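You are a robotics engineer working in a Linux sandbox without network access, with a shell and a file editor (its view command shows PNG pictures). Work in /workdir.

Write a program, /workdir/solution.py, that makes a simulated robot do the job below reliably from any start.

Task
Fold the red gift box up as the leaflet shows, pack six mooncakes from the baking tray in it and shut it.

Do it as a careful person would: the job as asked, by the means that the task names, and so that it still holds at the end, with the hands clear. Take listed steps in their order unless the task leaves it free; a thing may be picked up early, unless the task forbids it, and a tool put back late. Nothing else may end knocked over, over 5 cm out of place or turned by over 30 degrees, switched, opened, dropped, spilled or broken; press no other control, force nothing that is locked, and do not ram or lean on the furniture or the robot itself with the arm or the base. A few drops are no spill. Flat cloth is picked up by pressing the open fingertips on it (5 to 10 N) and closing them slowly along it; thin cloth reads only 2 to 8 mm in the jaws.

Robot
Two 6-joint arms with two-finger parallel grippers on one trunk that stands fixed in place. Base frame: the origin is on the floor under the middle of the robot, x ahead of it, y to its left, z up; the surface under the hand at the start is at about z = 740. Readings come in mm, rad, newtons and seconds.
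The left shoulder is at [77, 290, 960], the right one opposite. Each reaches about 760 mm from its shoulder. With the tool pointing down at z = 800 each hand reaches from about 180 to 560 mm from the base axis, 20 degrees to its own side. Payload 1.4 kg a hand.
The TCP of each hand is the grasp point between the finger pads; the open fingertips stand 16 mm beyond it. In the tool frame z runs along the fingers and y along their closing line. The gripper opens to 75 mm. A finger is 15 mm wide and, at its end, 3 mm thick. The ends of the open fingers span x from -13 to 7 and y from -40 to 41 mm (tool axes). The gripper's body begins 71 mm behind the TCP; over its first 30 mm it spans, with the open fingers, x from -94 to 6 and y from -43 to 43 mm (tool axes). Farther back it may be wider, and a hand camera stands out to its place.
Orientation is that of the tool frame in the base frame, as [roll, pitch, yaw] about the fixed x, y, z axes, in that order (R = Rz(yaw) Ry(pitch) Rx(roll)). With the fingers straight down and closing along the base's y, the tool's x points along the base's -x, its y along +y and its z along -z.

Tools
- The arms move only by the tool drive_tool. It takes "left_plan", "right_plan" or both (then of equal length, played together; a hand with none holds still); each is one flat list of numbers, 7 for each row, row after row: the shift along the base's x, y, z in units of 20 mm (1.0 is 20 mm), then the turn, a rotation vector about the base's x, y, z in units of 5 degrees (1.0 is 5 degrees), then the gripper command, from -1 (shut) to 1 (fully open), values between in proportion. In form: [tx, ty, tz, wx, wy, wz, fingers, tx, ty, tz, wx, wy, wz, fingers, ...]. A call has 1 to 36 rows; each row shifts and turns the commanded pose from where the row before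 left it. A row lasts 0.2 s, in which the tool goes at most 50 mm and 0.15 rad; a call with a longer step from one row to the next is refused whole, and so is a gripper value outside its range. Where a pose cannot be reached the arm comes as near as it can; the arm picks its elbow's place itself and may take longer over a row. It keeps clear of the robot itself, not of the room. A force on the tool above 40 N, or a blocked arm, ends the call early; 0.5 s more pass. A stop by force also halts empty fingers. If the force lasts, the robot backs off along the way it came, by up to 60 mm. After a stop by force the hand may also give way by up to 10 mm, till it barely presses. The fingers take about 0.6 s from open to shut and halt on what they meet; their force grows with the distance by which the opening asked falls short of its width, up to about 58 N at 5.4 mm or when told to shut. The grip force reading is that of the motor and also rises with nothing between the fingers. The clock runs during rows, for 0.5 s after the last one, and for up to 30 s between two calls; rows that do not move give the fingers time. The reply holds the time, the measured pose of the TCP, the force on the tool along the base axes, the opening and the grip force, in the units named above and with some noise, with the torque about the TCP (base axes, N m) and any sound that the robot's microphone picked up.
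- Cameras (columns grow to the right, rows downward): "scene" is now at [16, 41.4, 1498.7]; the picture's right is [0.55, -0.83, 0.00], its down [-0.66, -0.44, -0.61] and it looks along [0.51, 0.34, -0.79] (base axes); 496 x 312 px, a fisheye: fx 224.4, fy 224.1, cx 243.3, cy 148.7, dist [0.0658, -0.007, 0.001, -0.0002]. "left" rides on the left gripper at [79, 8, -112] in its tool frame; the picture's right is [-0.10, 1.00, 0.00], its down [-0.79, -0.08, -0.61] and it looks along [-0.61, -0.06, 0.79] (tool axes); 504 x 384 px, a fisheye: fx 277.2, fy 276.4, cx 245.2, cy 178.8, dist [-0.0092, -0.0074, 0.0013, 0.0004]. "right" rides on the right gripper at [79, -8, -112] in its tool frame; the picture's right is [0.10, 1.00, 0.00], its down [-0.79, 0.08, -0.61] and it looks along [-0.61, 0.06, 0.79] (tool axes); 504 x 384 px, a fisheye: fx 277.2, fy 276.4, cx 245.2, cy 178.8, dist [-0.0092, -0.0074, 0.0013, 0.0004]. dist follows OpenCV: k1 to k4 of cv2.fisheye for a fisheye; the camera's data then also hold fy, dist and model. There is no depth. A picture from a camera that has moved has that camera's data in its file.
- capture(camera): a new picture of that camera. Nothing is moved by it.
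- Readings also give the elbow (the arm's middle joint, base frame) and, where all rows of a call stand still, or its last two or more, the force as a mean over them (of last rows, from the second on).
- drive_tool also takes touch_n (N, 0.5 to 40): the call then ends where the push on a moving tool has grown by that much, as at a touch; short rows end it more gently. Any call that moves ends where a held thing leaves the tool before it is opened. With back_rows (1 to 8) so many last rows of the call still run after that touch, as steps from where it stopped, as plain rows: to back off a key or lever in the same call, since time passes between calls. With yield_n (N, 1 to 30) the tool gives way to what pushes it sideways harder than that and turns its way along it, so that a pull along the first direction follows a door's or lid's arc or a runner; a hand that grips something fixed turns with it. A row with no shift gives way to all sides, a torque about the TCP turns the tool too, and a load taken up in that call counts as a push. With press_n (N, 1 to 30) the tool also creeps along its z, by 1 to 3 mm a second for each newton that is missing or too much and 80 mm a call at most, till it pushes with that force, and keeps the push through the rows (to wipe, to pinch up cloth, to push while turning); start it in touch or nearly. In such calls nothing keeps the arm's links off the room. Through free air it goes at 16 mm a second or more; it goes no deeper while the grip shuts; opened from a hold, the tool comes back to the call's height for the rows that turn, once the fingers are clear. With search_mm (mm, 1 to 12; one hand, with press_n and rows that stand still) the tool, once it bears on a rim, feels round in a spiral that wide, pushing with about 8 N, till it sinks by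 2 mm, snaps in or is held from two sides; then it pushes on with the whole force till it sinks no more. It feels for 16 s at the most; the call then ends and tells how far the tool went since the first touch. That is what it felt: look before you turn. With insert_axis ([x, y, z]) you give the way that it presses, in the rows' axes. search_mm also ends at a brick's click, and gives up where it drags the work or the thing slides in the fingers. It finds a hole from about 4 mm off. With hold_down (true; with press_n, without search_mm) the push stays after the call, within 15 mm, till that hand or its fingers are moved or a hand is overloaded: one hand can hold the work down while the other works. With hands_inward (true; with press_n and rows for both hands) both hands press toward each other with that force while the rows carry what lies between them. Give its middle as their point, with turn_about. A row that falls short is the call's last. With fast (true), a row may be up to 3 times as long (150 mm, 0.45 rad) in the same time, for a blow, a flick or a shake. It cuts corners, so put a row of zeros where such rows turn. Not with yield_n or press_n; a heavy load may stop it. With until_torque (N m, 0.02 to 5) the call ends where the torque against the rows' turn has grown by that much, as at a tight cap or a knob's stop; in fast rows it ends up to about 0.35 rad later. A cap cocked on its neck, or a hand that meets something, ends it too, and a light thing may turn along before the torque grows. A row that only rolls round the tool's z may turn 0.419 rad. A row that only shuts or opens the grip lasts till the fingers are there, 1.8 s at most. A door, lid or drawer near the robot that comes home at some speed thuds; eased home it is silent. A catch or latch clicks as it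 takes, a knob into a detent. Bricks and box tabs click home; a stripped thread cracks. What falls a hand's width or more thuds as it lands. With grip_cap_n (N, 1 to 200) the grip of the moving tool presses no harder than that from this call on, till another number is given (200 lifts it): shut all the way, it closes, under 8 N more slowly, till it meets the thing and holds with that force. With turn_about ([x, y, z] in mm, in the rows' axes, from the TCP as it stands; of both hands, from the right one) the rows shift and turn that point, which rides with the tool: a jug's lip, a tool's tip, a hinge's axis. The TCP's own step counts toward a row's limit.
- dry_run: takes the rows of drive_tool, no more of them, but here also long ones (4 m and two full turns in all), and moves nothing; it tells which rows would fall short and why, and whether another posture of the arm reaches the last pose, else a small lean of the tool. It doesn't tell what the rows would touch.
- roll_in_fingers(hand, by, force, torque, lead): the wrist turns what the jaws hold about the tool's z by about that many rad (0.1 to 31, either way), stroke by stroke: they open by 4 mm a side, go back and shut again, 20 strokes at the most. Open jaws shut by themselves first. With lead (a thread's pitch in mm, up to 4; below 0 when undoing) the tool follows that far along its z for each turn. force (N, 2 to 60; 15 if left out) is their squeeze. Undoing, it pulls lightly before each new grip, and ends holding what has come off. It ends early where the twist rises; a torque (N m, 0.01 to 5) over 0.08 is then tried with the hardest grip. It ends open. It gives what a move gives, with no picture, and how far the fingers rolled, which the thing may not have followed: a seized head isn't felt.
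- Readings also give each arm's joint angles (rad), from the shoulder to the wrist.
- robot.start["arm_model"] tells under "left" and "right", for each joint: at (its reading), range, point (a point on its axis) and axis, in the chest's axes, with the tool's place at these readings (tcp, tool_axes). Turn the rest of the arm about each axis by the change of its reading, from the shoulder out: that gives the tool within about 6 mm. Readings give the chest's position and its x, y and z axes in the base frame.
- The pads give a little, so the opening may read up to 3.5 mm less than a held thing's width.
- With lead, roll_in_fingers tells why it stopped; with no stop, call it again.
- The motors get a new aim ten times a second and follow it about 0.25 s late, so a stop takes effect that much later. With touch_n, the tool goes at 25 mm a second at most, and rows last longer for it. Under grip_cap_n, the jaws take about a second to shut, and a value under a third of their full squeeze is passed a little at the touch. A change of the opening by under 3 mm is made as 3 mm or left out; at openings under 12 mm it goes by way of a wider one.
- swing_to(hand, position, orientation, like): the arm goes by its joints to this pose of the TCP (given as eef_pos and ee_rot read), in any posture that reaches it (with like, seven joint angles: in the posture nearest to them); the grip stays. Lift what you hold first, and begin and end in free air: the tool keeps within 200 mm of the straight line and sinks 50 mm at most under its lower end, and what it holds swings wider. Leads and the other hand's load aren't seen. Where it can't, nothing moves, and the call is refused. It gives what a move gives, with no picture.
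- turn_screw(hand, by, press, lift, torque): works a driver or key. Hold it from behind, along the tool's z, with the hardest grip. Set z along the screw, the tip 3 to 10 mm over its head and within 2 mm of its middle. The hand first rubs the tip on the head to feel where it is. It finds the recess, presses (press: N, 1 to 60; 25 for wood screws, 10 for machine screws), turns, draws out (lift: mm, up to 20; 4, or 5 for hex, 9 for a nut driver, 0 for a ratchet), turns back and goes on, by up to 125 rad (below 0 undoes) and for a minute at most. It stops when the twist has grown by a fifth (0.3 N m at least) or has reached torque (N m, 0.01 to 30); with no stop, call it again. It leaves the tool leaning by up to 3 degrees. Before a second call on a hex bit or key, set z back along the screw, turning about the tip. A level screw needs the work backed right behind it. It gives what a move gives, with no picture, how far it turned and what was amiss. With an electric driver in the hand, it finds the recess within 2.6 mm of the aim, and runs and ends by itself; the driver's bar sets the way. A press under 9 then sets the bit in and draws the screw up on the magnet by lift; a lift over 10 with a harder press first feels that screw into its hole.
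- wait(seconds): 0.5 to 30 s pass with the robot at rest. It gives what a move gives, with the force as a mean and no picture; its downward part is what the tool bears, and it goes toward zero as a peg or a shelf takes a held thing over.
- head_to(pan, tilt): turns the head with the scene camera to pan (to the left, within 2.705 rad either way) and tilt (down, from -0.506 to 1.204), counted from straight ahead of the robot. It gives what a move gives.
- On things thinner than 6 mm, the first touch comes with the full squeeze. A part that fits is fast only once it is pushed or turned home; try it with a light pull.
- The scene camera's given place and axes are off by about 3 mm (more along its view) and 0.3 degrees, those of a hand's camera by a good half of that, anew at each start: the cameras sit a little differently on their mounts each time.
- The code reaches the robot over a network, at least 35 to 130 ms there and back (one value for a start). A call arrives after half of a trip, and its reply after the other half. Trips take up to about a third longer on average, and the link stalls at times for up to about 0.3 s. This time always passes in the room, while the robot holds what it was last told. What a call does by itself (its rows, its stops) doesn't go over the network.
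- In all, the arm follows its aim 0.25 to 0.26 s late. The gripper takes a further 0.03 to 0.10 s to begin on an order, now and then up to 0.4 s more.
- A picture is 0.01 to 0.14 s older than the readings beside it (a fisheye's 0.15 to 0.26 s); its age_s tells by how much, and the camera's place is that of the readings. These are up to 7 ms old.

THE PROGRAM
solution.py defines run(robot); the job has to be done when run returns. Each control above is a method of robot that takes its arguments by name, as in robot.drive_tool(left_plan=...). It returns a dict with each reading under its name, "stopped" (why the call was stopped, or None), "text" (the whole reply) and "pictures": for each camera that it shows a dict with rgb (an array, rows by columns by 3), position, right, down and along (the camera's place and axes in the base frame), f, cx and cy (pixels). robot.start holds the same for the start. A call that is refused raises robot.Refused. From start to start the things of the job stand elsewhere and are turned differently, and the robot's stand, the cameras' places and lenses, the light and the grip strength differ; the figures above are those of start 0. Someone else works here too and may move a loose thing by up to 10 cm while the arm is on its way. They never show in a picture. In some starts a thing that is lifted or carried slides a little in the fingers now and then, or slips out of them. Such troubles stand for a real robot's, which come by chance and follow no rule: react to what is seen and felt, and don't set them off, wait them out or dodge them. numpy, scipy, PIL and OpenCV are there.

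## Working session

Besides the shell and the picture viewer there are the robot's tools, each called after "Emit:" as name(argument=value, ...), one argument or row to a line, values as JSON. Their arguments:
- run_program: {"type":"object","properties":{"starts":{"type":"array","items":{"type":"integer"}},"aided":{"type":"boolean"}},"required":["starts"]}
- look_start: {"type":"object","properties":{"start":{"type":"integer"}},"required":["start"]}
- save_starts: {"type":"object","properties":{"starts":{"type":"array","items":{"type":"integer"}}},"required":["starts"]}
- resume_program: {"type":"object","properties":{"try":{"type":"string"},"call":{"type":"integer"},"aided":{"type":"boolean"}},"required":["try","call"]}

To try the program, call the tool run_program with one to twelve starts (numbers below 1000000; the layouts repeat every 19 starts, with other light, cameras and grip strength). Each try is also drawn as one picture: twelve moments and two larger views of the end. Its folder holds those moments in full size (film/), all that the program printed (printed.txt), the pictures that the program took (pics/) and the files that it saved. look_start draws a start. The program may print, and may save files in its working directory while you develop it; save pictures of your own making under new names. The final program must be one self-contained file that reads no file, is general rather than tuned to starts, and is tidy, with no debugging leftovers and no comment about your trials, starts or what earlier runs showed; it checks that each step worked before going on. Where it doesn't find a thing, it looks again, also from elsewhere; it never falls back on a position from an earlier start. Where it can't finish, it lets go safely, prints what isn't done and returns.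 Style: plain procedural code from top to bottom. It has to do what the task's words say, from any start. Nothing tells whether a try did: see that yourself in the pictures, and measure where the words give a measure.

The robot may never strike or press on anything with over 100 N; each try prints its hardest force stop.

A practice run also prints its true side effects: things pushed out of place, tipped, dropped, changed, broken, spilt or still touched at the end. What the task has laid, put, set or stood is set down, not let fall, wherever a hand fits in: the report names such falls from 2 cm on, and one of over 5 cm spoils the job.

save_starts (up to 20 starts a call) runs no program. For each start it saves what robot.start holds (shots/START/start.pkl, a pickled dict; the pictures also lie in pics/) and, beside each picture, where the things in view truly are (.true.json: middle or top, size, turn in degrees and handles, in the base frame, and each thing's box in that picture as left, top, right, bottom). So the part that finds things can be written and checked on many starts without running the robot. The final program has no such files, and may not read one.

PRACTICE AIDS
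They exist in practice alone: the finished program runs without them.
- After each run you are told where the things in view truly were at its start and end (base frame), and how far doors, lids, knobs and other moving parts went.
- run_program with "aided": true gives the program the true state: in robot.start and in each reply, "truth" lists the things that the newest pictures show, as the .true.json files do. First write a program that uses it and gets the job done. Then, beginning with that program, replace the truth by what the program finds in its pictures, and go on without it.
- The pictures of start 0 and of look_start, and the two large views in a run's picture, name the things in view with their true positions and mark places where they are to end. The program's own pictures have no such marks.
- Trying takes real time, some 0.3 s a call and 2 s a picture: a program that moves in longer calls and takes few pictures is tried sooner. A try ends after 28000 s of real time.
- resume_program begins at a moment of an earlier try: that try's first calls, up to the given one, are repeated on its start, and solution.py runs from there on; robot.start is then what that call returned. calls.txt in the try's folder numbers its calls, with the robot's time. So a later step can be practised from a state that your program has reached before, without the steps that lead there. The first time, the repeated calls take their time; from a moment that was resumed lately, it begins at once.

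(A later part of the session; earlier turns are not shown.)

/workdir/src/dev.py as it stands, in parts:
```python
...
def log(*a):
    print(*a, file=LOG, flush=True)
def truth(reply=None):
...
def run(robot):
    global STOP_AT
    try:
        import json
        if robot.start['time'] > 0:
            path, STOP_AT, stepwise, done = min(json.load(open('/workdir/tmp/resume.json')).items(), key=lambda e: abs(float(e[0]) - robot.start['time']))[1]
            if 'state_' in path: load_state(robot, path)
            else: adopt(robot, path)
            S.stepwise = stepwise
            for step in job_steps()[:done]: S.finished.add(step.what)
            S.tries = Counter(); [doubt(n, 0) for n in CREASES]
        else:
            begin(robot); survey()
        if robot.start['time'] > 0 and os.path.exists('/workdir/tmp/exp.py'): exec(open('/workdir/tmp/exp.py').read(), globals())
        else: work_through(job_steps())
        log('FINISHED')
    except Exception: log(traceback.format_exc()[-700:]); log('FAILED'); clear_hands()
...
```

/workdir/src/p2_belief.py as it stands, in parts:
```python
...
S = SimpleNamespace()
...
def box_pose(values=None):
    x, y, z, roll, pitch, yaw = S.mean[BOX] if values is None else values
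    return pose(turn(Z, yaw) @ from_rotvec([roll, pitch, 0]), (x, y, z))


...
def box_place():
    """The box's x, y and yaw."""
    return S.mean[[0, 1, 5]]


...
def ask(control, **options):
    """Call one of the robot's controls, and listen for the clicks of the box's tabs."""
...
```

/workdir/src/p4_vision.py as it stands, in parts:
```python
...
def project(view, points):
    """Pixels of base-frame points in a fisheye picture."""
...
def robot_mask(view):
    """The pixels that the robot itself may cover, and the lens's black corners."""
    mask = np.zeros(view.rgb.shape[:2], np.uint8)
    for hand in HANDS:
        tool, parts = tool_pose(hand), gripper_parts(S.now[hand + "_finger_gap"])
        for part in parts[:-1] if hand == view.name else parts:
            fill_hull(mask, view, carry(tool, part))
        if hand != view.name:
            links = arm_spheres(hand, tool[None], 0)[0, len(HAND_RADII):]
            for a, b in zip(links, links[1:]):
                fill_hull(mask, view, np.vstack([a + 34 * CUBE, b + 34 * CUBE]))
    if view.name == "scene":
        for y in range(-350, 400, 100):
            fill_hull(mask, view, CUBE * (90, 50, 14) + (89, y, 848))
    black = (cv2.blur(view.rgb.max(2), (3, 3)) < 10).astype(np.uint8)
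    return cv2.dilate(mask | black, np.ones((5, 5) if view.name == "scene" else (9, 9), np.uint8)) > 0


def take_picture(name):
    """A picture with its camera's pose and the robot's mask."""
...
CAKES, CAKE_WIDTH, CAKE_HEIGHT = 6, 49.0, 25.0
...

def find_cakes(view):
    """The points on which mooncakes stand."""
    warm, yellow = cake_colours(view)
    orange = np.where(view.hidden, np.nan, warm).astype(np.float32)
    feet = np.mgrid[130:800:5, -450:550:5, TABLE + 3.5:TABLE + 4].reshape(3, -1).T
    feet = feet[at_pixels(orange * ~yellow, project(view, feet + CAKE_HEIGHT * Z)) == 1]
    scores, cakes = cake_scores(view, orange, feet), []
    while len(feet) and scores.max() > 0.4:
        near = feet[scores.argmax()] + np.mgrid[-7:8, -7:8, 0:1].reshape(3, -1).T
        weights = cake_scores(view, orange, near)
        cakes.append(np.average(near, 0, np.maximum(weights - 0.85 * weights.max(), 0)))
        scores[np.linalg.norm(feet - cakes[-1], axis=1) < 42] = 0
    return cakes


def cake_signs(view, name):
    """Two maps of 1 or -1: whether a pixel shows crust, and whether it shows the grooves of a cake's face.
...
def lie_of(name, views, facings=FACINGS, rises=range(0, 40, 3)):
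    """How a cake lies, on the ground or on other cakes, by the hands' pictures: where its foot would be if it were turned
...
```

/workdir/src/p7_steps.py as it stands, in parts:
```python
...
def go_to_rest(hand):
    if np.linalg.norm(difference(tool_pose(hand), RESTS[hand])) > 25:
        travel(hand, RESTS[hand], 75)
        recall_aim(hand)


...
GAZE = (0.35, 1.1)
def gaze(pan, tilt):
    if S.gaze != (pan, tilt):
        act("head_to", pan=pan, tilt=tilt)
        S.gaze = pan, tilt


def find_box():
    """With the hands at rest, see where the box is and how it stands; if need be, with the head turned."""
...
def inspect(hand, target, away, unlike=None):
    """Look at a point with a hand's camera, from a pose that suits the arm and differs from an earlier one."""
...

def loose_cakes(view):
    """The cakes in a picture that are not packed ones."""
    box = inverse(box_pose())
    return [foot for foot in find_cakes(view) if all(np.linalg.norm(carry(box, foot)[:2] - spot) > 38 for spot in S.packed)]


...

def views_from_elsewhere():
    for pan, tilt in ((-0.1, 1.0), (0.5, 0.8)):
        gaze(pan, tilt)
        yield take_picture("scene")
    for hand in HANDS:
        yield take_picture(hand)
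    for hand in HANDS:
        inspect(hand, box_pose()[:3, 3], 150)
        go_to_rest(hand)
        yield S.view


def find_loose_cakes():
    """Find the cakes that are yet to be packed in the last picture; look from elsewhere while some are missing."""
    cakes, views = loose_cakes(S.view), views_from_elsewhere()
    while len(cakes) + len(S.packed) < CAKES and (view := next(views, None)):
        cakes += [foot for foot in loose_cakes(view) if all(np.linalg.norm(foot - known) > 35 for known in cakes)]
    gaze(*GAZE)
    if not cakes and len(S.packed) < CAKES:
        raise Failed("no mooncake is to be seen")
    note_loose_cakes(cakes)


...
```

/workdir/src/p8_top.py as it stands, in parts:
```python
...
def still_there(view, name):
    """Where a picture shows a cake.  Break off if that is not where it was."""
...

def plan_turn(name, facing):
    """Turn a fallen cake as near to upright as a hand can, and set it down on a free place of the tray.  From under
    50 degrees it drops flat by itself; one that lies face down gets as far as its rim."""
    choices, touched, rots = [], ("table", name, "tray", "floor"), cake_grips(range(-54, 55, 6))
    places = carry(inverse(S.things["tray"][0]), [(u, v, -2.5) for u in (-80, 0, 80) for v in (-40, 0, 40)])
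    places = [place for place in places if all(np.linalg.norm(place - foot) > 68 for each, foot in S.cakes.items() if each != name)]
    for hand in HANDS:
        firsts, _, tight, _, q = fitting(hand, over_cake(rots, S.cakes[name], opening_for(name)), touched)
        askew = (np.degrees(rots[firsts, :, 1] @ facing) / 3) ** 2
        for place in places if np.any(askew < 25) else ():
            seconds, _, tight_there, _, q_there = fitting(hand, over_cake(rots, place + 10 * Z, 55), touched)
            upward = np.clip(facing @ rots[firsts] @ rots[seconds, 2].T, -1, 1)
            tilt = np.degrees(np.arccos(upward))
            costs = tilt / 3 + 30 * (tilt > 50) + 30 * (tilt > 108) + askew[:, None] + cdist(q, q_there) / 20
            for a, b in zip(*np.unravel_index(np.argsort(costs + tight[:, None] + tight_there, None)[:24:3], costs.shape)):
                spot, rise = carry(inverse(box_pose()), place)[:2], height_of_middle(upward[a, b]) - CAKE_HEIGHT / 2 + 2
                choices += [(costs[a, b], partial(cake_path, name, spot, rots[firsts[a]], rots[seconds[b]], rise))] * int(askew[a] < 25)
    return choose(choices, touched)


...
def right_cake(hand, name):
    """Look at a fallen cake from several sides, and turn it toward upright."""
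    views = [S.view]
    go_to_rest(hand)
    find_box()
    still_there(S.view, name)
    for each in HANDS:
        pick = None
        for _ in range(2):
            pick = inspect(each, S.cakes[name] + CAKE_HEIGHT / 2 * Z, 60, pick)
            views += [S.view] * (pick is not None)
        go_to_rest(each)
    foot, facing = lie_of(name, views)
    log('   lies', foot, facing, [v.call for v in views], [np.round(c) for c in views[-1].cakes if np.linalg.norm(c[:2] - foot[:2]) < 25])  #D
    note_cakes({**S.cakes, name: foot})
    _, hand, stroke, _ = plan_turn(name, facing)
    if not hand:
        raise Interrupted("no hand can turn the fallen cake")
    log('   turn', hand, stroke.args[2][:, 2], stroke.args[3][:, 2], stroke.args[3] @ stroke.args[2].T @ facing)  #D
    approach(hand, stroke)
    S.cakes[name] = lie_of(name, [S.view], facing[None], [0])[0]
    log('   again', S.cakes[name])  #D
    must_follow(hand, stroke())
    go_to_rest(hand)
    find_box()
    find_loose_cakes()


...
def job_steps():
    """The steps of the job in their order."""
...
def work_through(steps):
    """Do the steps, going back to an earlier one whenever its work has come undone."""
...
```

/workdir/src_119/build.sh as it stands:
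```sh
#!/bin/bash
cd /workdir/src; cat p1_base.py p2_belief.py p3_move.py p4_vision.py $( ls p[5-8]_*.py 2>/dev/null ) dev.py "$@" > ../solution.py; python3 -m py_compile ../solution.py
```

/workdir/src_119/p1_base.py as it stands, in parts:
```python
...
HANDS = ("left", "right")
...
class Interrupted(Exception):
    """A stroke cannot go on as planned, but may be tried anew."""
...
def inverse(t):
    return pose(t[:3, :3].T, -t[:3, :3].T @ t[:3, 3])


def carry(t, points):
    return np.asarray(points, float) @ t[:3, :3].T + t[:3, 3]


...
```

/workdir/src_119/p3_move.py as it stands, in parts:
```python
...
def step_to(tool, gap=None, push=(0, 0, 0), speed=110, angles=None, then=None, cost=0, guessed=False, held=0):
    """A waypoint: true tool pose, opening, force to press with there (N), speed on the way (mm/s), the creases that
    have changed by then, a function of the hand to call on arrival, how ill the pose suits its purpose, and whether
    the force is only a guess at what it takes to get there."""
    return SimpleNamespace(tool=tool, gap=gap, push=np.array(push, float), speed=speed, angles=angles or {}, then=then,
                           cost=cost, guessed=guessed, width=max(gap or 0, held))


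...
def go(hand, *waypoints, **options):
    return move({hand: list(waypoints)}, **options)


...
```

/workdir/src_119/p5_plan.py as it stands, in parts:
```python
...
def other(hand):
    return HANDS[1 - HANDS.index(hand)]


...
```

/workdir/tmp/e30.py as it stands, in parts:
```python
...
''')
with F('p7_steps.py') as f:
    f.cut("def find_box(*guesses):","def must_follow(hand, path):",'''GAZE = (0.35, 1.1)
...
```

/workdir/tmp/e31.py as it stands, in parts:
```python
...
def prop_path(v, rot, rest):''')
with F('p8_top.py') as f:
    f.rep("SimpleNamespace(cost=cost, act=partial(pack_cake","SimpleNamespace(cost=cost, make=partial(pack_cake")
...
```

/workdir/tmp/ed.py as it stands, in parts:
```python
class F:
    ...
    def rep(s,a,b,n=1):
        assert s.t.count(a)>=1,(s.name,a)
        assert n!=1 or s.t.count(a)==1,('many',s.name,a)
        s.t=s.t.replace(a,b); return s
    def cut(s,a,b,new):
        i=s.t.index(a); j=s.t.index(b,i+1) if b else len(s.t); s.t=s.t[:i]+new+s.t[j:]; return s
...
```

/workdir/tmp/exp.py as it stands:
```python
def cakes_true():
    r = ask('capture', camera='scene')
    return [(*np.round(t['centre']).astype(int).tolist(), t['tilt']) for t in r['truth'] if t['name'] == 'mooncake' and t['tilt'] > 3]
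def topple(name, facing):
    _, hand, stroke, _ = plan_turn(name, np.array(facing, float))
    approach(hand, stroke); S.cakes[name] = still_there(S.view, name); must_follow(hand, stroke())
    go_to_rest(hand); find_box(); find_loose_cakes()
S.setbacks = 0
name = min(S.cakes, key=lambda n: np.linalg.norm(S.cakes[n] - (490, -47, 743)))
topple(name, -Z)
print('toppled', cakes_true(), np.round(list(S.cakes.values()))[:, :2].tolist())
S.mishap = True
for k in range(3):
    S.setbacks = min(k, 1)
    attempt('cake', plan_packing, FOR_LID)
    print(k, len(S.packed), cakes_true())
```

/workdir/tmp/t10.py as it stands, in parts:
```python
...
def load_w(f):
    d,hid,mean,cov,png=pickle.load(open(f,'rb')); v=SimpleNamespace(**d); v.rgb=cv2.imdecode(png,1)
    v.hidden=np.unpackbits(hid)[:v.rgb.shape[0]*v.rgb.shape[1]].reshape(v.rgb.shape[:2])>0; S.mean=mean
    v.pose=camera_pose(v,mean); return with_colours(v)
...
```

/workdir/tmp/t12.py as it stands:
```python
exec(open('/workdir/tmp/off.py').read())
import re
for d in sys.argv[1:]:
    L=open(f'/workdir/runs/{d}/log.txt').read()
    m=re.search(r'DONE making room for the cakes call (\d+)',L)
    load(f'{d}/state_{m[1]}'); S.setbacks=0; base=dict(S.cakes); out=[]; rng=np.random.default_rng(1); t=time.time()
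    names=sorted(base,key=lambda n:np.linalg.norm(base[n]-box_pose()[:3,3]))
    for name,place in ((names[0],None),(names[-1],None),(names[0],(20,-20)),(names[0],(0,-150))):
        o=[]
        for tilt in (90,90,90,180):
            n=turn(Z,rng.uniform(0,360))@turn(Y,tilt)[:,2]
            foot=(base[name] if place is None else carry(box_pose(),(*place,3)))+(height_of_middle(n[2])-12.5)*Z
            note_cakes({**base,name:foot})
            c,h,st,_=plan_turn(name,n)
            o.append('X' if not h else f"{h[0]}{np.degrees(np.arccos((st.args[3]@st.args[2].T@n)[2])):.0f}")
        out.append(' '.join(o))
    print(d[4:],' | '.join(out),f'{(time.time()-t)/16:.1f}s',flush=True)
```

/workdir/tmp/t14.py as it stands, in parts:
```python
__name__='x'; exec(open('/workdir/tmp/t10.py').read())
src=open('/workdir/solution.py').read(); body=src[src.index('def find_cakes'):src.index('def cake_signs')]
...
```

```bash
cd /workdir/src; python3 - <<'EOF'
import sys; sys.path.insert(0,'/workdir/tmp')
from ed import F
with F('p4_vision.py') as f:
    f.rep('''def find_cakes(view):
    """The points on which mooncakes stand."""''','''def find_cakes(view, least=0.4):
    """The points on which mooncakes stand, the clearest first."""''')
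    f.rep("scores.max() > 0.4:","scores.max() > least:")
with F('p7_steps.py') as f:
    f.rep("def loose_cakes(view):","def loose_cakes(view, least=0.4):")
    f.rep("for foot in find_cakes(view) if all(np.linalg.norm(carry(box","for foot in find_cakes(view, least) if all(np.linalg.norm(carry(box")
    f.cut("def views_from_elsewhere():","    if not cakes and len(S.packed) < CAKES:",'''def cake_sightings():
    """The loose cakes in the last picture, then in pictures from elsewhere.  One on its rim may only show faintly."""
    first = S.view
    yield loose_cakes(first)
    for pan, tilt in ((-0.1, 1.0), (0.5, 0.8)):
        gaze(pan, tilt)
        yield loose_cakes(take_picture("scene"))
    for hand in HANDS:
        yield loose_cakes(take_picture(hand))
    for hand in HANDS:
        inspect(hand, box_pose()[:3, 3], 150)
        go_to_rest(hand)
        yield loose_cakes(S.view)
    yield loose_cakes(first, 0.05)


def find_loose_cakes():
    """Find the cakes that are yet to be packed; look from elsewhere while some are missing."""
    cakes = []
    for seen in cake_sightings():
        cakes += [foot for foot in seen if all(np.linalg.norm(foot - known) > 35 for known in cakes)]
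        if len(cakes) + len(S.packed) >= CAKES:
            break
    gaze(*GAZE)
''')
with F('p8_top.py') as f:
    f.rep('''def plan_turn(name, facing):''','''def free_places(name):
    """A few places on the tray that are far from the other cakes and from each other."""
    places = carry(inverse(S.things["tray"][0]), np.mgrid[-90:91:10, -50:51:10, -2.5:-2].reshape(3, -1).T)
    room = cdist(places, [foot for each, foot in S.cakes.items() if each != name] + [box_pose()[:3, 3]]).min(1)
    while room.max() > 58:
        place = places[room.argmax()]
        room = np.minimum(room, cdist(places, [place])[:, 0])
        yield place


def plan_turn(name, facing):''')
    f.cut("    places = carry(inverse(S.things[\"tray\"][0]), [(u, v","    for hand in HANDS:\n        firsts, _, tight","")
    f.rep("for place in places if np.any(askew < 25) else ():","for place in free_places(name):")
    f.rep('''    views = [S.view]
    go_to_rest(hand)
    find_box()
    still_there(S.view, name)
''','''    views, before = [S.view], S.cakes[name]
    go_to_rest(hand)
    find_box()
    find_loose_cakes()
    name = min(S.cakes, key=lambda each: np.linalg.norm(S.cakes[each] - before))
    if np.linalg.norm(S.cakes[name] - before) > 20:
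        raise Interrupted("the cake has moved")
''')
EOF
grep -n "views_from_elsewhere" p*.py; ./build.sh; cd /workdir; cat > tmp/t15.py <<'EOF'
__name__='x'; exec(open('/workdir/tmp/t10.py').read())
for d in sys.argv[1:]:
    fs=sorted(glob.glob(f'/workdir/runs/{d}/w*scene.pkl')); o=[]
    for f in fs[::7]:
        v=load_w(f); c=find_cakes(v,0.05)
        o.append(sum(min((np.linalg.norm(np.subtract(t[:2],foot[:2])) for t in v.cakes),default=99)>35 for foot in c))
    print(d[4:],''.join(map(str,o)),end='; ',flush=True)
EOF
export OMP_NUM_THREADS=1; (timeout 200 python3 tmp/t15.py $(cd runs; ls -d 115_* 117_*) > tmp/o1.txt 2>&1 &); timeout 200 python3 tmp/t12.py 115_start103 115_start104 115_start96 117_start107 117_start111; sleep 8; cat tmp/o1.txt
```

```text
start103 l7 r48 l49 r96 | l90 r22 l90 r108 | r42 l30 l30 r102 | l30 r24 l36 l108 0.2s
start104 r7 r72 r66 r96 | r14 r6 r90 r90 | r6 l30 l30 r96 | l84 r13 r48 r102 0.1s
start96 l6 l42 l18 l90 | X X X r162 | r24 l30 l30 l96 | l12 r13 l18 r102 0.2s
start107 l24 l48 l25 l96 | X l90 X l180 | l12 l30 l30 r102 | l12 r13 l18 r108 0.1s
start111 l6 l72 r66 r156 | r2 r2 r18 r90 | l18 l30 l30 l90 | l18 r13 l18 r108 0.1s
start100 000000; start101 333432; start102 0000000; start103 0000000; start104 000000; start105 000000; start106 00000003; start95 000003; start96 000000; start97 000000; start98 00000000; start99 0000002; start107 0000000; start108 000000; start109 0000000; start110 000000000; start111 000000; start112 000000; start113 10101011010; start115 0000000; start121 000000000; start122 000000; start123 000000; start124 00000000; 
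```

Emit:
resume_program(
  try="117_start110",
  call=488,
  aided=true,
)

```text
start 110: the program ran to its end; ended at 1384 s after 104 calls; force stops 0; side effects: mooncake was let fall 3 cm into its place; picture: runs/123_start110/film.png
truly, at the start (base frame, mm): red gift box middle [295.0, 119.0, 741.0], turned -39.0 degrees; mooncake middle [490.0, -47.0, 756.0], turned 32.0 degrees; red gift box inside top [296.0, 120.0, 743.0], turned -39.0 degrees; mooncake middle [508.0, -225.0, 756.0], turned 117.0 degrees; mooncake middle [423.0, -89.0, 756.0], turned 49.0 degrees; mooncake middle [465.0, -157.0, 756.0], turned 83.0 degrees; mooncake middle [576.0, -182.0, 756.0], turned 100.0 degrees; mooncake middle [533.0, -114.0, 756.0], turned 66.0 degrees; red gift box back wall middle [359.0, 197.0, 741.0], turned to -0.0 degrees (shut 90.0, open 0.0); red gift box front wall middle [231.0, 40.0, 741.0], turned to -0.0 degrees (shut 90.0, open 0.0); red gift box right side middle [393.0, 39.0, 741.0], turned to 0.0 degrees (shut 90.0, open 0.0); red gift box left side middle [197.0, 198.0, 741.0], turned to 0.0 degrees (shut 90.0, open 0.0); red gift box wall top middle [214.0, 18.0, 741.0], turned to -0.0 degrees (shut 90.0, open 0.0); red gift box right back ear middle [456.0, 117.0, 741.0], turned to 0.0 degrees (shut 90.0, open 0.0); red gift box left back ear middle [261.0, 276.0, 741.0], turned to 0.0 degrees (shut 90.0, open 0.0); red gift box right front ear middle [328.0, -40.0, 741.0], turned to -0.0 degrees (shut 90.0, open 0.0)
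truly, at the end (base frame, mm): red gift box middle [343.0, 106.0, 741.0], turned -37.0 degrees; mooncake middle [493.0, -36.0, 768.0], turned 160.0 degrees; red gift box inside top [344.0, 107.0, 743.0], turned -37.0 degrees; mooncake middle [281.0, -1.0, 764.0], turned -16.0 degrees; mooncake middle [281.0, 117.0, 755.0], turned 113.0 degrees; mooncake middle [317.0, 167.0, 755.0], turned -163.0 degrees; mooncake middle [576.0, -182.0, 756.0], turned 100.0 degrees; mooncake middle [533.0, -115.0, 756.0], turned 66.0 degrees; red gift box left lid wing middle [370.0, 299.0, 824.0], turned to 97.3 degrees (shut 90.0, open 0.0); red gift box lid flap middle [486.0, 295.0, 865.0], turned to 60.3 degrees (shut 90.0, open 0.0); red gift box lid middle [450.0, 248.0, 807.0], turned to -0.6 degrees (shut 90.0, open 0.0); gift box leaflet middle [346.0, 661.0, 873.0], turned -42.0 degrees; red gift box left back ear middle [328.0, 209.0, 766.0], turned to 87.8 degrees (shut 90.0, open 0.0); red gift box left side middle [262.0, 166.0, 766.0], turned to 90.2 degrees (shut 90.0, open 0.0); red gift box back wall middle [401.0, 183.0, 755.0], turned to 33.0 degrees (shut 90.0, open 0.0); red gift box right lid wing middle [521.0, 186.0, 824.0], turned to 98.2 degrees (shut 90.0, open 0.0)
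truly, parts that move: red gift box back wall turns from 90 (shut) to 0 (open) degrees: -0 at the start, -0 to 33 on the way, 33 at the end; red gift box front wall turns from 90 (shut) to 0 (open) degrees: -0 at the start, -0 to 89.5 on the way, 89.5 at the end; red gift box right side turns from 90 (shut) to 0 (open) degrees: 0 at the start, 0 to 90.1 on the way, 90.1 at the end; red gift box left side turns from 90 (shut) to 0 (open) degrees: 0 at the start, 0 to 90.2 on the way, 90.2 at the end; red gift box wall top turns from 90 (shut) to 0 (open) degrees: -0 at the start, -0 to 81.2 on the way, 81.2 at the end; red gift box right back ear turns from 90 (shut) to 0 (open) degrees: 0 at the start, 0 to 86.2 on the way, 86.2 at the end; red gift box left back ear turns from 90 (shut) to 0 (open) degrees: 0 at the start, 0 to 87.8 on the way, 87.8 at the end; red gift box right front ear turns from 90 (shut) to 0 (open) degrees: -0 at the start, -0 to 89.6 on the way, 89.6 at the end
toppled [(493, -36, 768, 93)] [[460.0, -161.0], [526.0, -116.0], [414.0, -92.0], [501.0, -226.0], [568.0, -182.0], [493.0, -28.0]]
Broken off while cake: a stroke was cut short.
0 0 [(493, -36, 768, 93), (281, -1, 764, 93)]
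1 1 [(493, -36, 768, 93), (281, -1, 764, 93)]
2 2 [(493, -36, 768, 93), (281, -1, 764, 93)]
```

```bash
cd /workdir; grep -A16 "===== cake" runs/123_start110/log.txt | head -18 | cut -c1-170; python3 - <<'EOF'
s=open('tmp/exp.py').read()
s=s[:s.index("S.mishap = True")]+'''S.mishap = True
_attempt = attempt
def attempt(what, planner, places):
    r = _attempt(what, planner, places); print(len(S.packed), cakes_true()); return r
STOP_AT = "shutting the lid"
work_through(job_steps())
'''
open('tmp/exp.py','w').write(s)
EOF
```

```text
===== cake
#515 t=1278 l tip [-114.8 -176.9   93.4] e [-3.8  0.9  5.1] [] F [ 1.1  8.  -1. ] gap 71.7 0.0  | box=[344 103 741  53   0] rs=90 rbe=86 rw=98 
#516 look left n=173 ok=0.88 chi=2 mis=1020 box [335.4 101.8  53.8] err [-8.6 -1.2  0.8] OFF top=90/81 inner=89/98 |  rs=90 rbe=86 rw=98
   cake off by [1. 2. 0.]
#518 t=1280 l tip [-113.2 -177.1   49.7] e [-4.5  0.4  4.3] [] F [-1.3  3.9  1.1] gap 67.7 0.2  | box=[344 103 741  53   0] rs=90 rbe=86 rw=98 
#519 t=1281 l tip [-108.6 -173.6   40.7] e [ 0.1  3.8 -4.6] [] F [-0.7  4.7 -0.9] gap 67.7 0.0  | box=[344 103 741  53   0] rs=90 rbe=86 rw=98 
#520 t=1282 l tip [-109.2 -176.    42.4] e [-0.5  1.4 -3. ] [] F [ 0.6  4.4 -0.4] gap 67.7 0.1  | box=[344 103 741  53   0] rs=90 rbe=86 rw=98 
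#521 t=1283 l tip [-108.7 -179.7   48.5] e [-0.  -2.3  3.2] [] F [-0.3  2.  -1.1] gap 67.7 0.1  | box=[344 103 741  53   0] rs=90 rbe=86 rw=98 
#522 t=1284 l tip [-107.9 -175.4   42.4] e [ 0.8  2.  -2.9] [] F [ 0.  -4.1  0.3] gap 67.7 0.1  | box=[344 103 741  53   0] rs=90 rbe=86 rw=98 
   cake off by [ 1.7  0.6 -0. ]
#524 t=1286 l tip [-109.6 -177.8   18.6] e [-1.  -0.4  5.2] [] F [-0.2 -1.8  0.5] gap 67.7 0.0  | box=[344 103 741  53   0] rs=90 rbe=86 rw=98 
#525 t=1288 l tip [-109.8 -178.1   18.2] e [-1.1 -0.7  4.8] [] F [ 0.5 -0.6  0.6] gap 53.7 0.0  | box=[344 103 741  53   0] rs=90 rbe=86 rw=98 
#526 t=1290 l tip [-109.9 -177.2   14.9] e [-1.3  0.2  1.6] [] F [0.3 5.7 0.7] gap 47.1 2.4  | box=[344 103 741  53   0] rs=90 rbe=86 rw=98 
#527 t=1293 l tip [-68.9 -46.3  73.9] e [ -42.  -103.7   -2.1] [] F [-0.5  4.2 -0.7] gap 30.8 0.0 stopped in row 10 (left hand): the held thing left the tool; the command
TROUBLE a stroke was cut short
#528 t=1294 l tip [-69.2 -47.2  73.8] e 0  F [0.4 1.4 1.2] gap 42.7 0.1  | box=[343 106 741  53   0] rs=90 rbe=86 
#529 t=1296 l tip [-62.4 -49.5 141.3] e [-1.2 -1.5 -2.1] [] F [-0.1  0.9 -2.3] gap 42.7 0.1  | box=[343 106 741  53   0] rs=90 rbe=86 
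--
```

Emit:
resume_program(
  try="117_start110",
  call=488,
  aided=true,
)

```text
start 110: the program ran to its end; ended at 1549 s after 198 calls; force stops 0; side effects: none; picture: runs/124_start110/film.png
truly, at the start (base frame, mm): red gift box middle [295.0, 119.0, 741.0], turned -39.0 degrees; mooncake middle [490.0, -47.0, 756.0], turned 32.0 degrees; red gift box inside top [296.0, 120.0, 743.0], turned -39.0 degrees; mooncake middle [508.0, -225.0, 756.0], turned 117.0 degrees; mooncake middle [423.0, -89.0, 756.0], turned 49.0 degrees; mooncake middle [465.0, -157.0, 756.0], turned 83.0 degrees; mooncake middle [576.0, -182.0, 756.0], turned 100.0 degrees; mooncake middle [533.0, -114.0, 756.0], turned 66.0 degrees; red gift box back wall middle [359.0, 197.0, 741.0], turned to -0.0 degrees (shut 90.0, open 0.0); red gift box front wall middle [231.0, 40.0, 741.0], turned to -0.0 degrees (shut 90.0, open 0.0); red gift box right side middle [393.0, 39.0, 741.0], turned to 0.0 degrees (shut 90.0, open 0.0); red gift box left side middle [197.0, 198.0, 741.0], turned to 0.0 degrees (shut 90.0, open 0.0); red gift box wall top middle [214.0, 18.0, 741.0], turned to -0.0 degrees (shut 90.0, open 0.0); red gift box right back ear middle [456.0, 117.0, 741.0], turned to 0.0 degrees (shut 90.0, open 0.0); red gift box left back ear middle [261.0, 276.0, 741.0], turned to 0.0 degrees (shut 90.0, open 0.0); red gift box right front ear middle [328.0, -40.0, 741.0], turned to -0.0 degrees (shut 90.0, open 0.0)
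truly, at the end (base frame, mm): red gift box middle [344.0, 103.0, 741.0], turned -37.0 degrees; mooncake middle [328.0, 79.0, 755.0], turned 59.0 degrees; red gift box inside top [345.0, 104.0, 743.0], turned -37.0 degrees; mooncake middle [283.0, 118.0, 755.0], turned 19.0 degrees; mooncake middle [316.0, 160.0, 755.0], turned 133.0 degrees; mooncake middle [374.0, 48.0, 755.0], turned -142.0 degrees; mooncake middle [359.0, 128.0, 755.0], turned 86.0 degrees; mooncake middle [408.0, 94.0, 755.0], turned 92.0 degrees; red gift box left lid wing middle [370.0, 296.0, 824.0], turned to 97.3 degrees (shut 90.0, open 0.0); red gift box lid flap middle [485.0, 293.0, 865.0], turned to 60.4 degrees (shut 90.0, open 0.0); red gift box lid middle [450.0, 246.0, 807.0], turned to -0.6 degrees (shut 90.0, open 0.0); gift box leaflet middle [346.0, 661.0, 873.0], turned -42.0 degrees; red gift box left back ear middle [329.0, 206.0, 766.0], turned to 87.8 degrees (shut 90.0, open 0.0); red gift box left side middle [262.0, 163.0, 766.0], turned to 90.2 degrees (shut 90.0, open 0.0); red gift box back wall middle [402.0, 181.0, 755.0], turned to 33.0 degrees (shut 90.0, open 0.0); red gift box right lid wing middle [521.0, 184.0, 824.0], turned to 98.2 degrees (shut 90.0, open 0.0)
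truly, parts that move: red gift box back wall turns from 90 (shut) to 0 (open) degrees: -0 at the start, -0 to 33 on the way, 33 at the end; red gift box front wall turns from 90 (shut) to 0 (open) degrees: -0 at the start, -0 to 89.5 on the way, 89.5 at the end; red gift box right side turns from 90 (shut) to 0 (open) degrees: 0 at the start, 0 to 90.1 on the way, 90.1 at the end; red gift box left side turns from 90 (shut) to 0 (open) degrees: 0 at the start, 0 to 90.2 on the way, 90.2 at the end; red gift box wall top turns from 90 (shut) to 0 (open) degrees: -0 at the start, -0 to 81.2 on the way, 81.2 at the end; red gift box right back ear turns from 90 (shut) to 0 (open) degrees: 0 at the start, 0 to 86.2 on the way, 86.2 at the end; red gift box left back ear turns from 90 (shut) to 0 (open) degrees: 0 at the start, 0 to 87.8 on the way, 87.8 at the end; red gift box right front ear turns from 90 (shut) to 0 (open) degrees: -0 at the start, -0 to 89.6 on the way, 89.6 at the end
toppled [(494, -38, 768, 93)] [[502.0, -227.0], [459.0, -160.0], [413.0, -92.0], [525.0, -116.0], [568.0, -182.0], [495.0, -30.0]]
1 [(494, -38, 768, 93)]
2 [(494, -38, 768, 93)]
3 [(494, -38, 768, 93)]
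3 []
4 []
5 []
6 []
```

```bash
cd /workdir; grep "lies\|turn \|again" runs/124_start110/log.txt | cut -c1-200; cat > tmp/exp.py <<'EOF'
def cakes_true():
    r = ask('capture', camera='scene'); B = inverse(box_pose())
    return [(*np.round(carry(B, t['centre'])).astype(int).tolist(), t['tilt']) for t in r['truth'] if t['name'] == 'mooncake' and (t['tilt'] > 3 or t['centre'][2] > 760)]
DROPS = {0: 4, 1: 3, 3: 5, 4: 4}
_mf = must_follow
def must_follow(hand, path):
    if len(path) == 8 and path[0].then is take_cake and len(S.packed) in DROPS:
        k = DROPS.pop(len(S.packed))
        _mf(hand, path[:2])
        go(hand, *path[2:k + 1], *[step_to(p.tool, 64, speed=130) for p in path[k + 1:k + 3]])
        S.holding.discard(hand); log('   dropped')
        raise Interrupted('DROP')
    _mf(hand, path)
_attempt = attempt
def attempt(what, planner, places):
    r = _attempt(what, planner, places); print(len(S.packed), cakes_true()); return r
STOP_AT = "shutting the lid"
work_through(job_steps())
EOF
```

```text
   lies [489.  -39.  753.1] [0.3 0.9 0. ] [593, 605, 607, 610, 612] [array([494., -38., 768.,  93., 160.])]
   turn left [-0.2 -0.6 -0.7] [ 0.7  0.1 -0.7] [-0.  0.  1.]
   again [489.  -39.  753.1]
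```

Emit:
resume_program(
  try="117_start110",
  call=488,
  aided=true,
)

```text
start 110: the program ran to its end; ended at 2351 s after 497 calls; force stops 0; side effects: none; picture: runs/125_start110/film.png
truly, at the start (base frame, mm): red gift box middle [295.0, 119.0, 741.0], turned -39.0 degrees; mooncake middle [490.0, -47.0, 756.0], turned 32.0 degrees; red gift box inside top [296.0, 120.0, 743.0], turned -39.0 degrees; mooncake middle [508.0, -225.0, 756.0], turned 117.0 degrees; mooncake middle [423.0, -89.0, 756.0], turned 49.0 degrees; mooncake middle [465.0, -157.0, 756.0], turned 83.0 degrees; mooncake middle [576.0, -182.0, 756.0], turned 100.0 degrees; mooncake middle [533.0, -114.0, 756.0], turned 66.0 degrees; red gift box back wall middle [359.0, 197.0, 741.0], turned to -0.0 degrees (shut 90.0, open 0.0); red gift box front wall middle [231.0, 40.0, 741.0], turned to -0.0 degrees (shut 90.0, open 0.0); red gift box right side middle [393.0, 39.0, 741.0], turned to 0.0 degrees (shut 90.0, open 0.0); red gift box left side middle [197.0, 198.0, 741.0], turned to 0.0 degrees (shut 90.0, open 0.0); red gift box wall top middle [214.0, 18.0, 741.0], turned to -0.0 degrees (shut 90.0, open 0.0); red gift box right back ear middle [456.0, 117.0, 741.0], turned to 0.0 degrees (shut 90.0, open 0.0); red gift box left back ear middle [261.0, 276.0, 741.0], turned to 0.0 degrees (shut 90.0, open 0.0); red gift box right front ear middle [328.0, -40.0, 741.0], turned to -0.0 degrees (shut 90.0, open 0.0)
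truly, at the end (base frame, mm): red gift box middle [401.0, 179.0, 741.0], turned -44.0 degrees; mooncake middle [427.0, 204.0, 755.0], turned -144.0 degrees; red gift box inside top [402.0, 180.0, 743.0], turned -44.0 degrees; mooncake middle [344.0, 200.0, 755.0], turned -157.0 degrees; mooncake middle [424.0, 125.0, 755.0], turned -77.0 degrees; mooncake middle [384.0, 246.0, 755.0], turned 94.0 degrees; mooncake middle [486.0, 165.0, 767.0], turned 109.0 degrees; mooncake middle [382.0, 159.0, 755.0], turned -151.0 degrees; red gift box left lid wing middle [452.0, 368.0, 824.0], turned to 97.3 degrees (shut 90.0, open 0.0); red gift box left side middle [328.0, 250.0, 766.0], turned to 90.1 degrees (shut 90.0, open 0.0); red gift box left back ear middle [399.0, 284.0, 766.0], turned to 87.7 degrees (shut 90.0, open 0.0); gift box leaflet middle [346.0, 661.0, 873.0], turned -42.0 degrees; red gift box lid flap middle [567.0, 349.0, 864.0], turned to 60.2 degrees (shut 90.0, open 0.0); red gift box lid middle [525.0, 307.0, 806.0], turned to -0.9 degrees (shut 90.0, open 0.0); red gift box back wall middle [468.0, 249.0, 755.0], turned to 33.0 degrees (shut 90.0, open 0.0); red gift box wall top middle [349.0, 126.0, 791.0], turned to 82.8 degrees (shut 90.0, open 0.0)
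truly, parts that move: red gift box back wall turns from 90 (shut) to 0 (open) degrees: -0 at the start, -0 to 33.1 on the way, 33 at the end; red gift box front wall turns from 90 (shut) to 0 (open) degrees: -0 at the start, -0 to 89.5 on the way, 89.5 at the end; red gift box right side turns from 90 (shut) to 0 (open) degrees: 0 at the start, 0 to 90.2 on the way, 89.9 at the end; red gift box left side turns from 90 (shut) to 0 (open) degrees: 0 at the start, 0 to 90.2 on the way, 90.1 at the end; red gift box wall top turns from 90 (shut) to 0 (open) degrees: -0 at the start, -0 to 82.8 on the way, 82.8 at the end; red gift box right back ear turns from 90 (shut) to 0 (open) degrees: 0 at the start, 0 to 86.5 on the way, 85.1 at the end; red gift box left back ear turns from 90 (shut) to 0 (open) degrees: 0 at the start, 0 to 87.8 on the way, 87.7 at the end; red gift box right front ear turns from 90 (shut) to 0 (open) degrees: -0 at the start, -0 to 89.6 on the way, 89.6 at the end
Broken off while packing mooncake 1: DROP.
0 [(-44, -43, 29, 92)]
0 [(-116, -190, 17, 180)]
1 [(-115, -190, 17, 180)]
1 [(-112, -175, 29, 87)]
1 []
Broken off while packing mooncake 2: DROP.
1 [(-54, -135, 21, 24)]
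2 [(-54, -135, 21, 24)]
3 []
Broken off while packing mooncake 4: DROP.
3 [(56, -80, 29, 122)]
4 [(55, -80, 29, 122)]
Broken off while packing mooncake 5: DROP.
4 [(56, -80, 29, 122), (-54, -138, 22, 155)]
4 [(56, -80, 29, 122), (-84, -385, 30, 93)]
Broken off while packing mooncake 5: the cake has moved.
4 [(56, -79, 29, 123), (-85, -412, 30, 93)]
4 [(57, -77, 29, 124)]
Broken off while packing mooncake 5: no hand can turn the fallen cake.
4 [(58, -77, 29, 124)]
Broken off while packing mooncake 5: no hand can turn the fallen cake.
4 [(58, -78, 29, 124)]
Broken off while packing mooncake 5: no hand can turn the fallen cake.
4 [(58, -78, 29, 124)]
Broken off while packing mooncake 5: no hand can turn the fallen cake.
4 [(58, -78, 29, 124)]
Broken off while packing mooncake 5: no hand can turn the fallen cake.
4 [(58, -78, 29, 124)]
A mooncake that has fallen over could not be righted.
Broken off while packing mooncake 5: a stroke was cut short.
4 [(53, -76, 29, 88)]
5 [(54, -76, 28, 93)]
Broken off while packing mooncake 6: no pose of the hands fits.
5 [(54, -77, 28, 93)]
Broken off while packing mooncake 6: no pose of the hands fits.
5 [(55, -77, 28, 93)]
Broken off while packing mooncake 6: no pose of the hands fits.
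5 [(54, -77, 28, 93)]
Broken off while packing mooncake 6: no pose of the hands fits.
5 [(54, -77, 28, 93)]
Broken off while packing mooncake 6: no pose of the hands fits.
5 [(54, -77, 28, 93)]
Broken off while packing mooncake 6: no pose of the hands fits.
5 [(54, -77, 28, 93)]
Broken off while packing mooncake 6: no pose of the hands fits.
5 [(54, -77, 28, 93)]
```

```bash
cd /workdir; grep "   lies\|   turn \|   again" runs/125_start110/log.txt | sed 's/array//g' | cut -c1-170 | head -20; python3 - <<'EOF'
import re,glob,cv2,numpy as np
L=open('runs/125_start110/log.txt').read()
ls=re.findall(r'   lies [^\n]*?\[(\d+(?:, \d+)+)\]',L)
rows=[]
for l in (ls[0],ls[5]):
    ims=[cv2.resize(cv2.imread(glob.glob(f'runs/125_start110/v{c}_*.jpg')[0]),None,fx=.5,fy=.5,interpolation=cv2.INTER_AREA)[:300,102:402] for c in l.split(', ')]
    rows.append(np.hstack(ims+[0*ims[0]]*(5-len(ims))))
cv2.imwrite('tmp/a.png',np.vstack(rows))
EOF
```

```text
   lies [334.9  38.3 752.5] [-0.6 -0.8  0. ] [506, 511, 513, 516, 518] [([344.,  41., 768.,  92., -43.])]
   turn right [ 0.1  0.1 -1. ] [-0.3  0.5 -0.8] [-0.4  0.6  0.7]
   again [335.9  38.3 752.5]
   lies [ 412.9 -107.2  743.5] [ 0.  0. -1.] [558, 564, 566, 569, 571] [([ 420., -104.,  756.,  180.,  130.])]
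   turn right [ 0.6 -0.4 -0.7] [-0.2  0.4 -0.9] [-0.5  0.8 -0.2]
   again [ 419.9 -111.8  743.5]
   lies [401.8 -93.7 752.5] [-0.5  0.9  0. ] [593, 603, 605, 608, 610] [([409., -92., 768.,  87.,  17.])]
   turn right [ 0.2 -0.3 -1. ] [-0.1  0.7 -0.7] [-0.1  0.4  0.9]
   again [398.8 -93.7 752.5]
   lies [395.4 -21.9 743.5] [ 0.  0. -1.] [730, 735, 737, 740, 742] [([405., -23., 761., 155., -66.])]
   turn right [-0.4  0.3 -0.9] [ 0.4 -0.6 -0.7] [ 0.5 -0.8 -0.2]
   again [395.4 -21.9 743.5]
   lies [ 579.4 -202.3  749.5] [ 0.2 -1.   0. ] [798, 806, 808, 811, 813] [([ 582., -199.,  769.,   93., -158.])]
   turn right [ 0.   0.7 -0.7] [-0.  -0.6 -0.8] [ 0.2 -0.1  1. ]
   again [ 576.4 -187.3  749.5]
   lies [372.2  52.4 747.2] [ 0.2  0.2 -1. ] [837, 842, 844, 847, 849] [([378.,  52., 768., 124., 111.])]
   lies [371.9  52.3 746.6] [ 0.2  0.2 -1. ] [854, 859, 861, 864, 866] [([378.,  52., 768., 124., 111.])]
   lies [371.2  52.9 746.5] [ 0.2  0.2 -1. ] [871, 876, 878, 881, 883] [([378.,  52., 768., 124., 111.])]
   lies [370.8  51.5 747.4] [ 0.2  0.2 -1. ] [888, 893, 895, 898, 900] [([378.,  52., 768., 124., 111.])]
   lies [370.8  52.8 747.5] [ 0.2  0.2 -1. ] [905, 910, 912, 915, 917] [([378.,  52., 768., 124., 111.])]
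```

View /workdir/tmp/a.png

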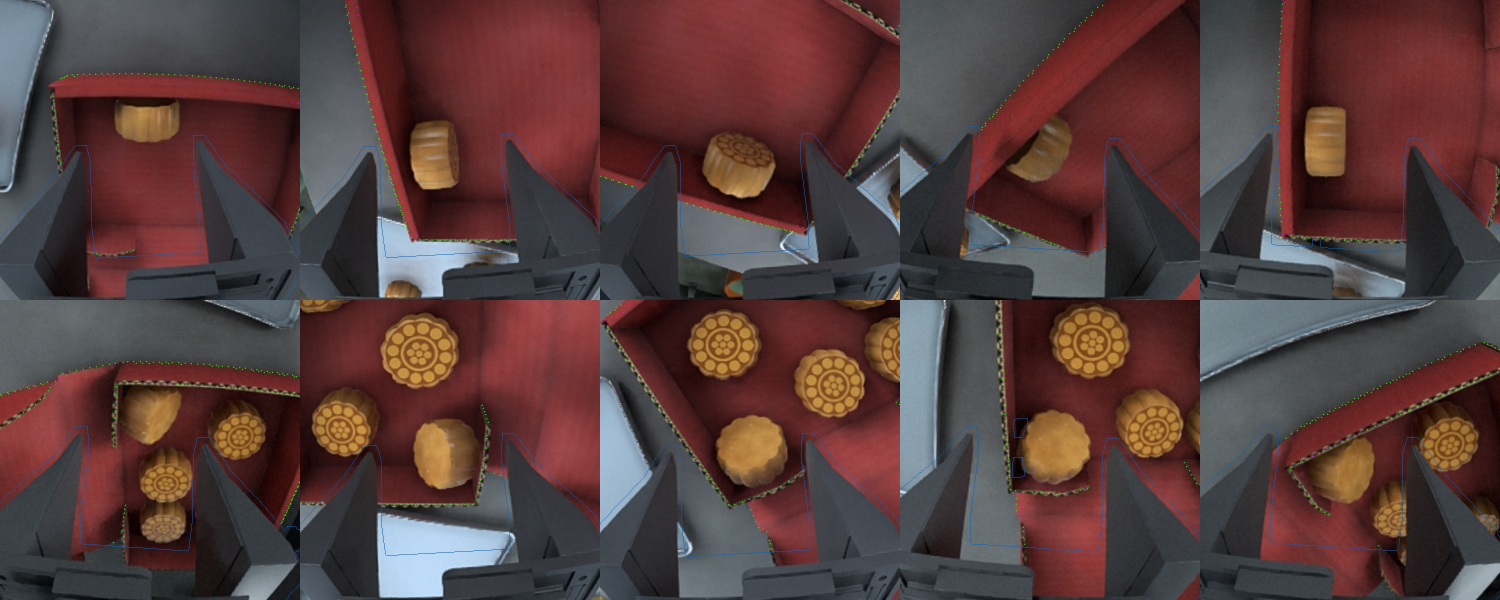

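```bash
cd /workdir; cat > tmp/t16.py <<'EOF'
__name__='x'; exec(open('/workdir/tmp/t10.py').read())
L=open('/workdir/runs/125_start110/log.txt').read()
ls=re.findall(r'   lies \[([^\]]*)\][^\n]*?\[(\d+(?:, \d+)+)\]',L)
rows=[]
for k,(foot,l) in enumerate(ls[:6]):
    vs=[load_w(glob.glob(f'/workdir/runs/125_start110/w{c}_*.pkl')[0]) for c in l.split(', ')]
    foot=np.array(foot.split(),float); v=vs[-1]
    off=np.r_[box_place()[:2]-v.truth['box'][:2],0]
    feet=[np.r_[(np.array(c[:3])+off)[:2],743.5] for c in v.cakes]; i=min(range(len(feet)),key=lambda i:np.linalg.norm(feet[i]-foot))
    S.packed=[]; S.cakes={str(j):f for j,f in enumerate(feet)}
    f2,n=lie_of(str(i),vs); print(k,f2-feet[i],n,round(np.degrees(np.arccos(n[2]))),v.cakes[i][2:])
    if k in (0,5):
        t=[]
        for v in vs:
            a,b=cake_signs(v,str(i)); p=project(v,feet[i]+20*Z); sh=v.smooth[...,1]/(v.smooth[...,0]+1)
            bh=np.uint8(np.clip(cv2.morphologyEx(sh, cv2.MORPH_BLACKHAT, np.ones((7, 7)))*2550,0,255))
            t.append(np.vstack([cv2.getRectSubPix(x,(140,140),tuple(map(float,p))) for x in (v.rgb[...,::-1].copy(),np.uint8(np.dstack([a,a,b])*127+127),np.dstack([bh]*3))]))
        rows.append(np.hstack(t))
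cv2.imwrite('/workdir/tmp/a.png',np.hstack(rows))
EOF
OMP_NUM_THREADS=1 python3 tmp/t16.py
```

```text
0 [ 0.  -3.   9.6] [ 0.6  0.8 -0.3] 105 (768.0, 92, -43.0)
1 [ 1.1 -2.7  0. ] [ 0.  0. -1.] 180 (756.0, 180, 130.0)
2 [ 3. -3.  6.] [-0.5  0.9  0. ] 90 (768.0, 87, 17.0)
3 [0.  0.5 0. ] [ 0.  0. -1.] 180 (761.0, 155, -66.0)
4 [ 4.3 -1.3  7.7] [ 0.3 -0.9  0. ] 90 (769.0, 93, -158.0)
5 [3.  0.1 3.6] [ 0.3  0.  -1. ] 165 (768.0, 124, 111.0)
```

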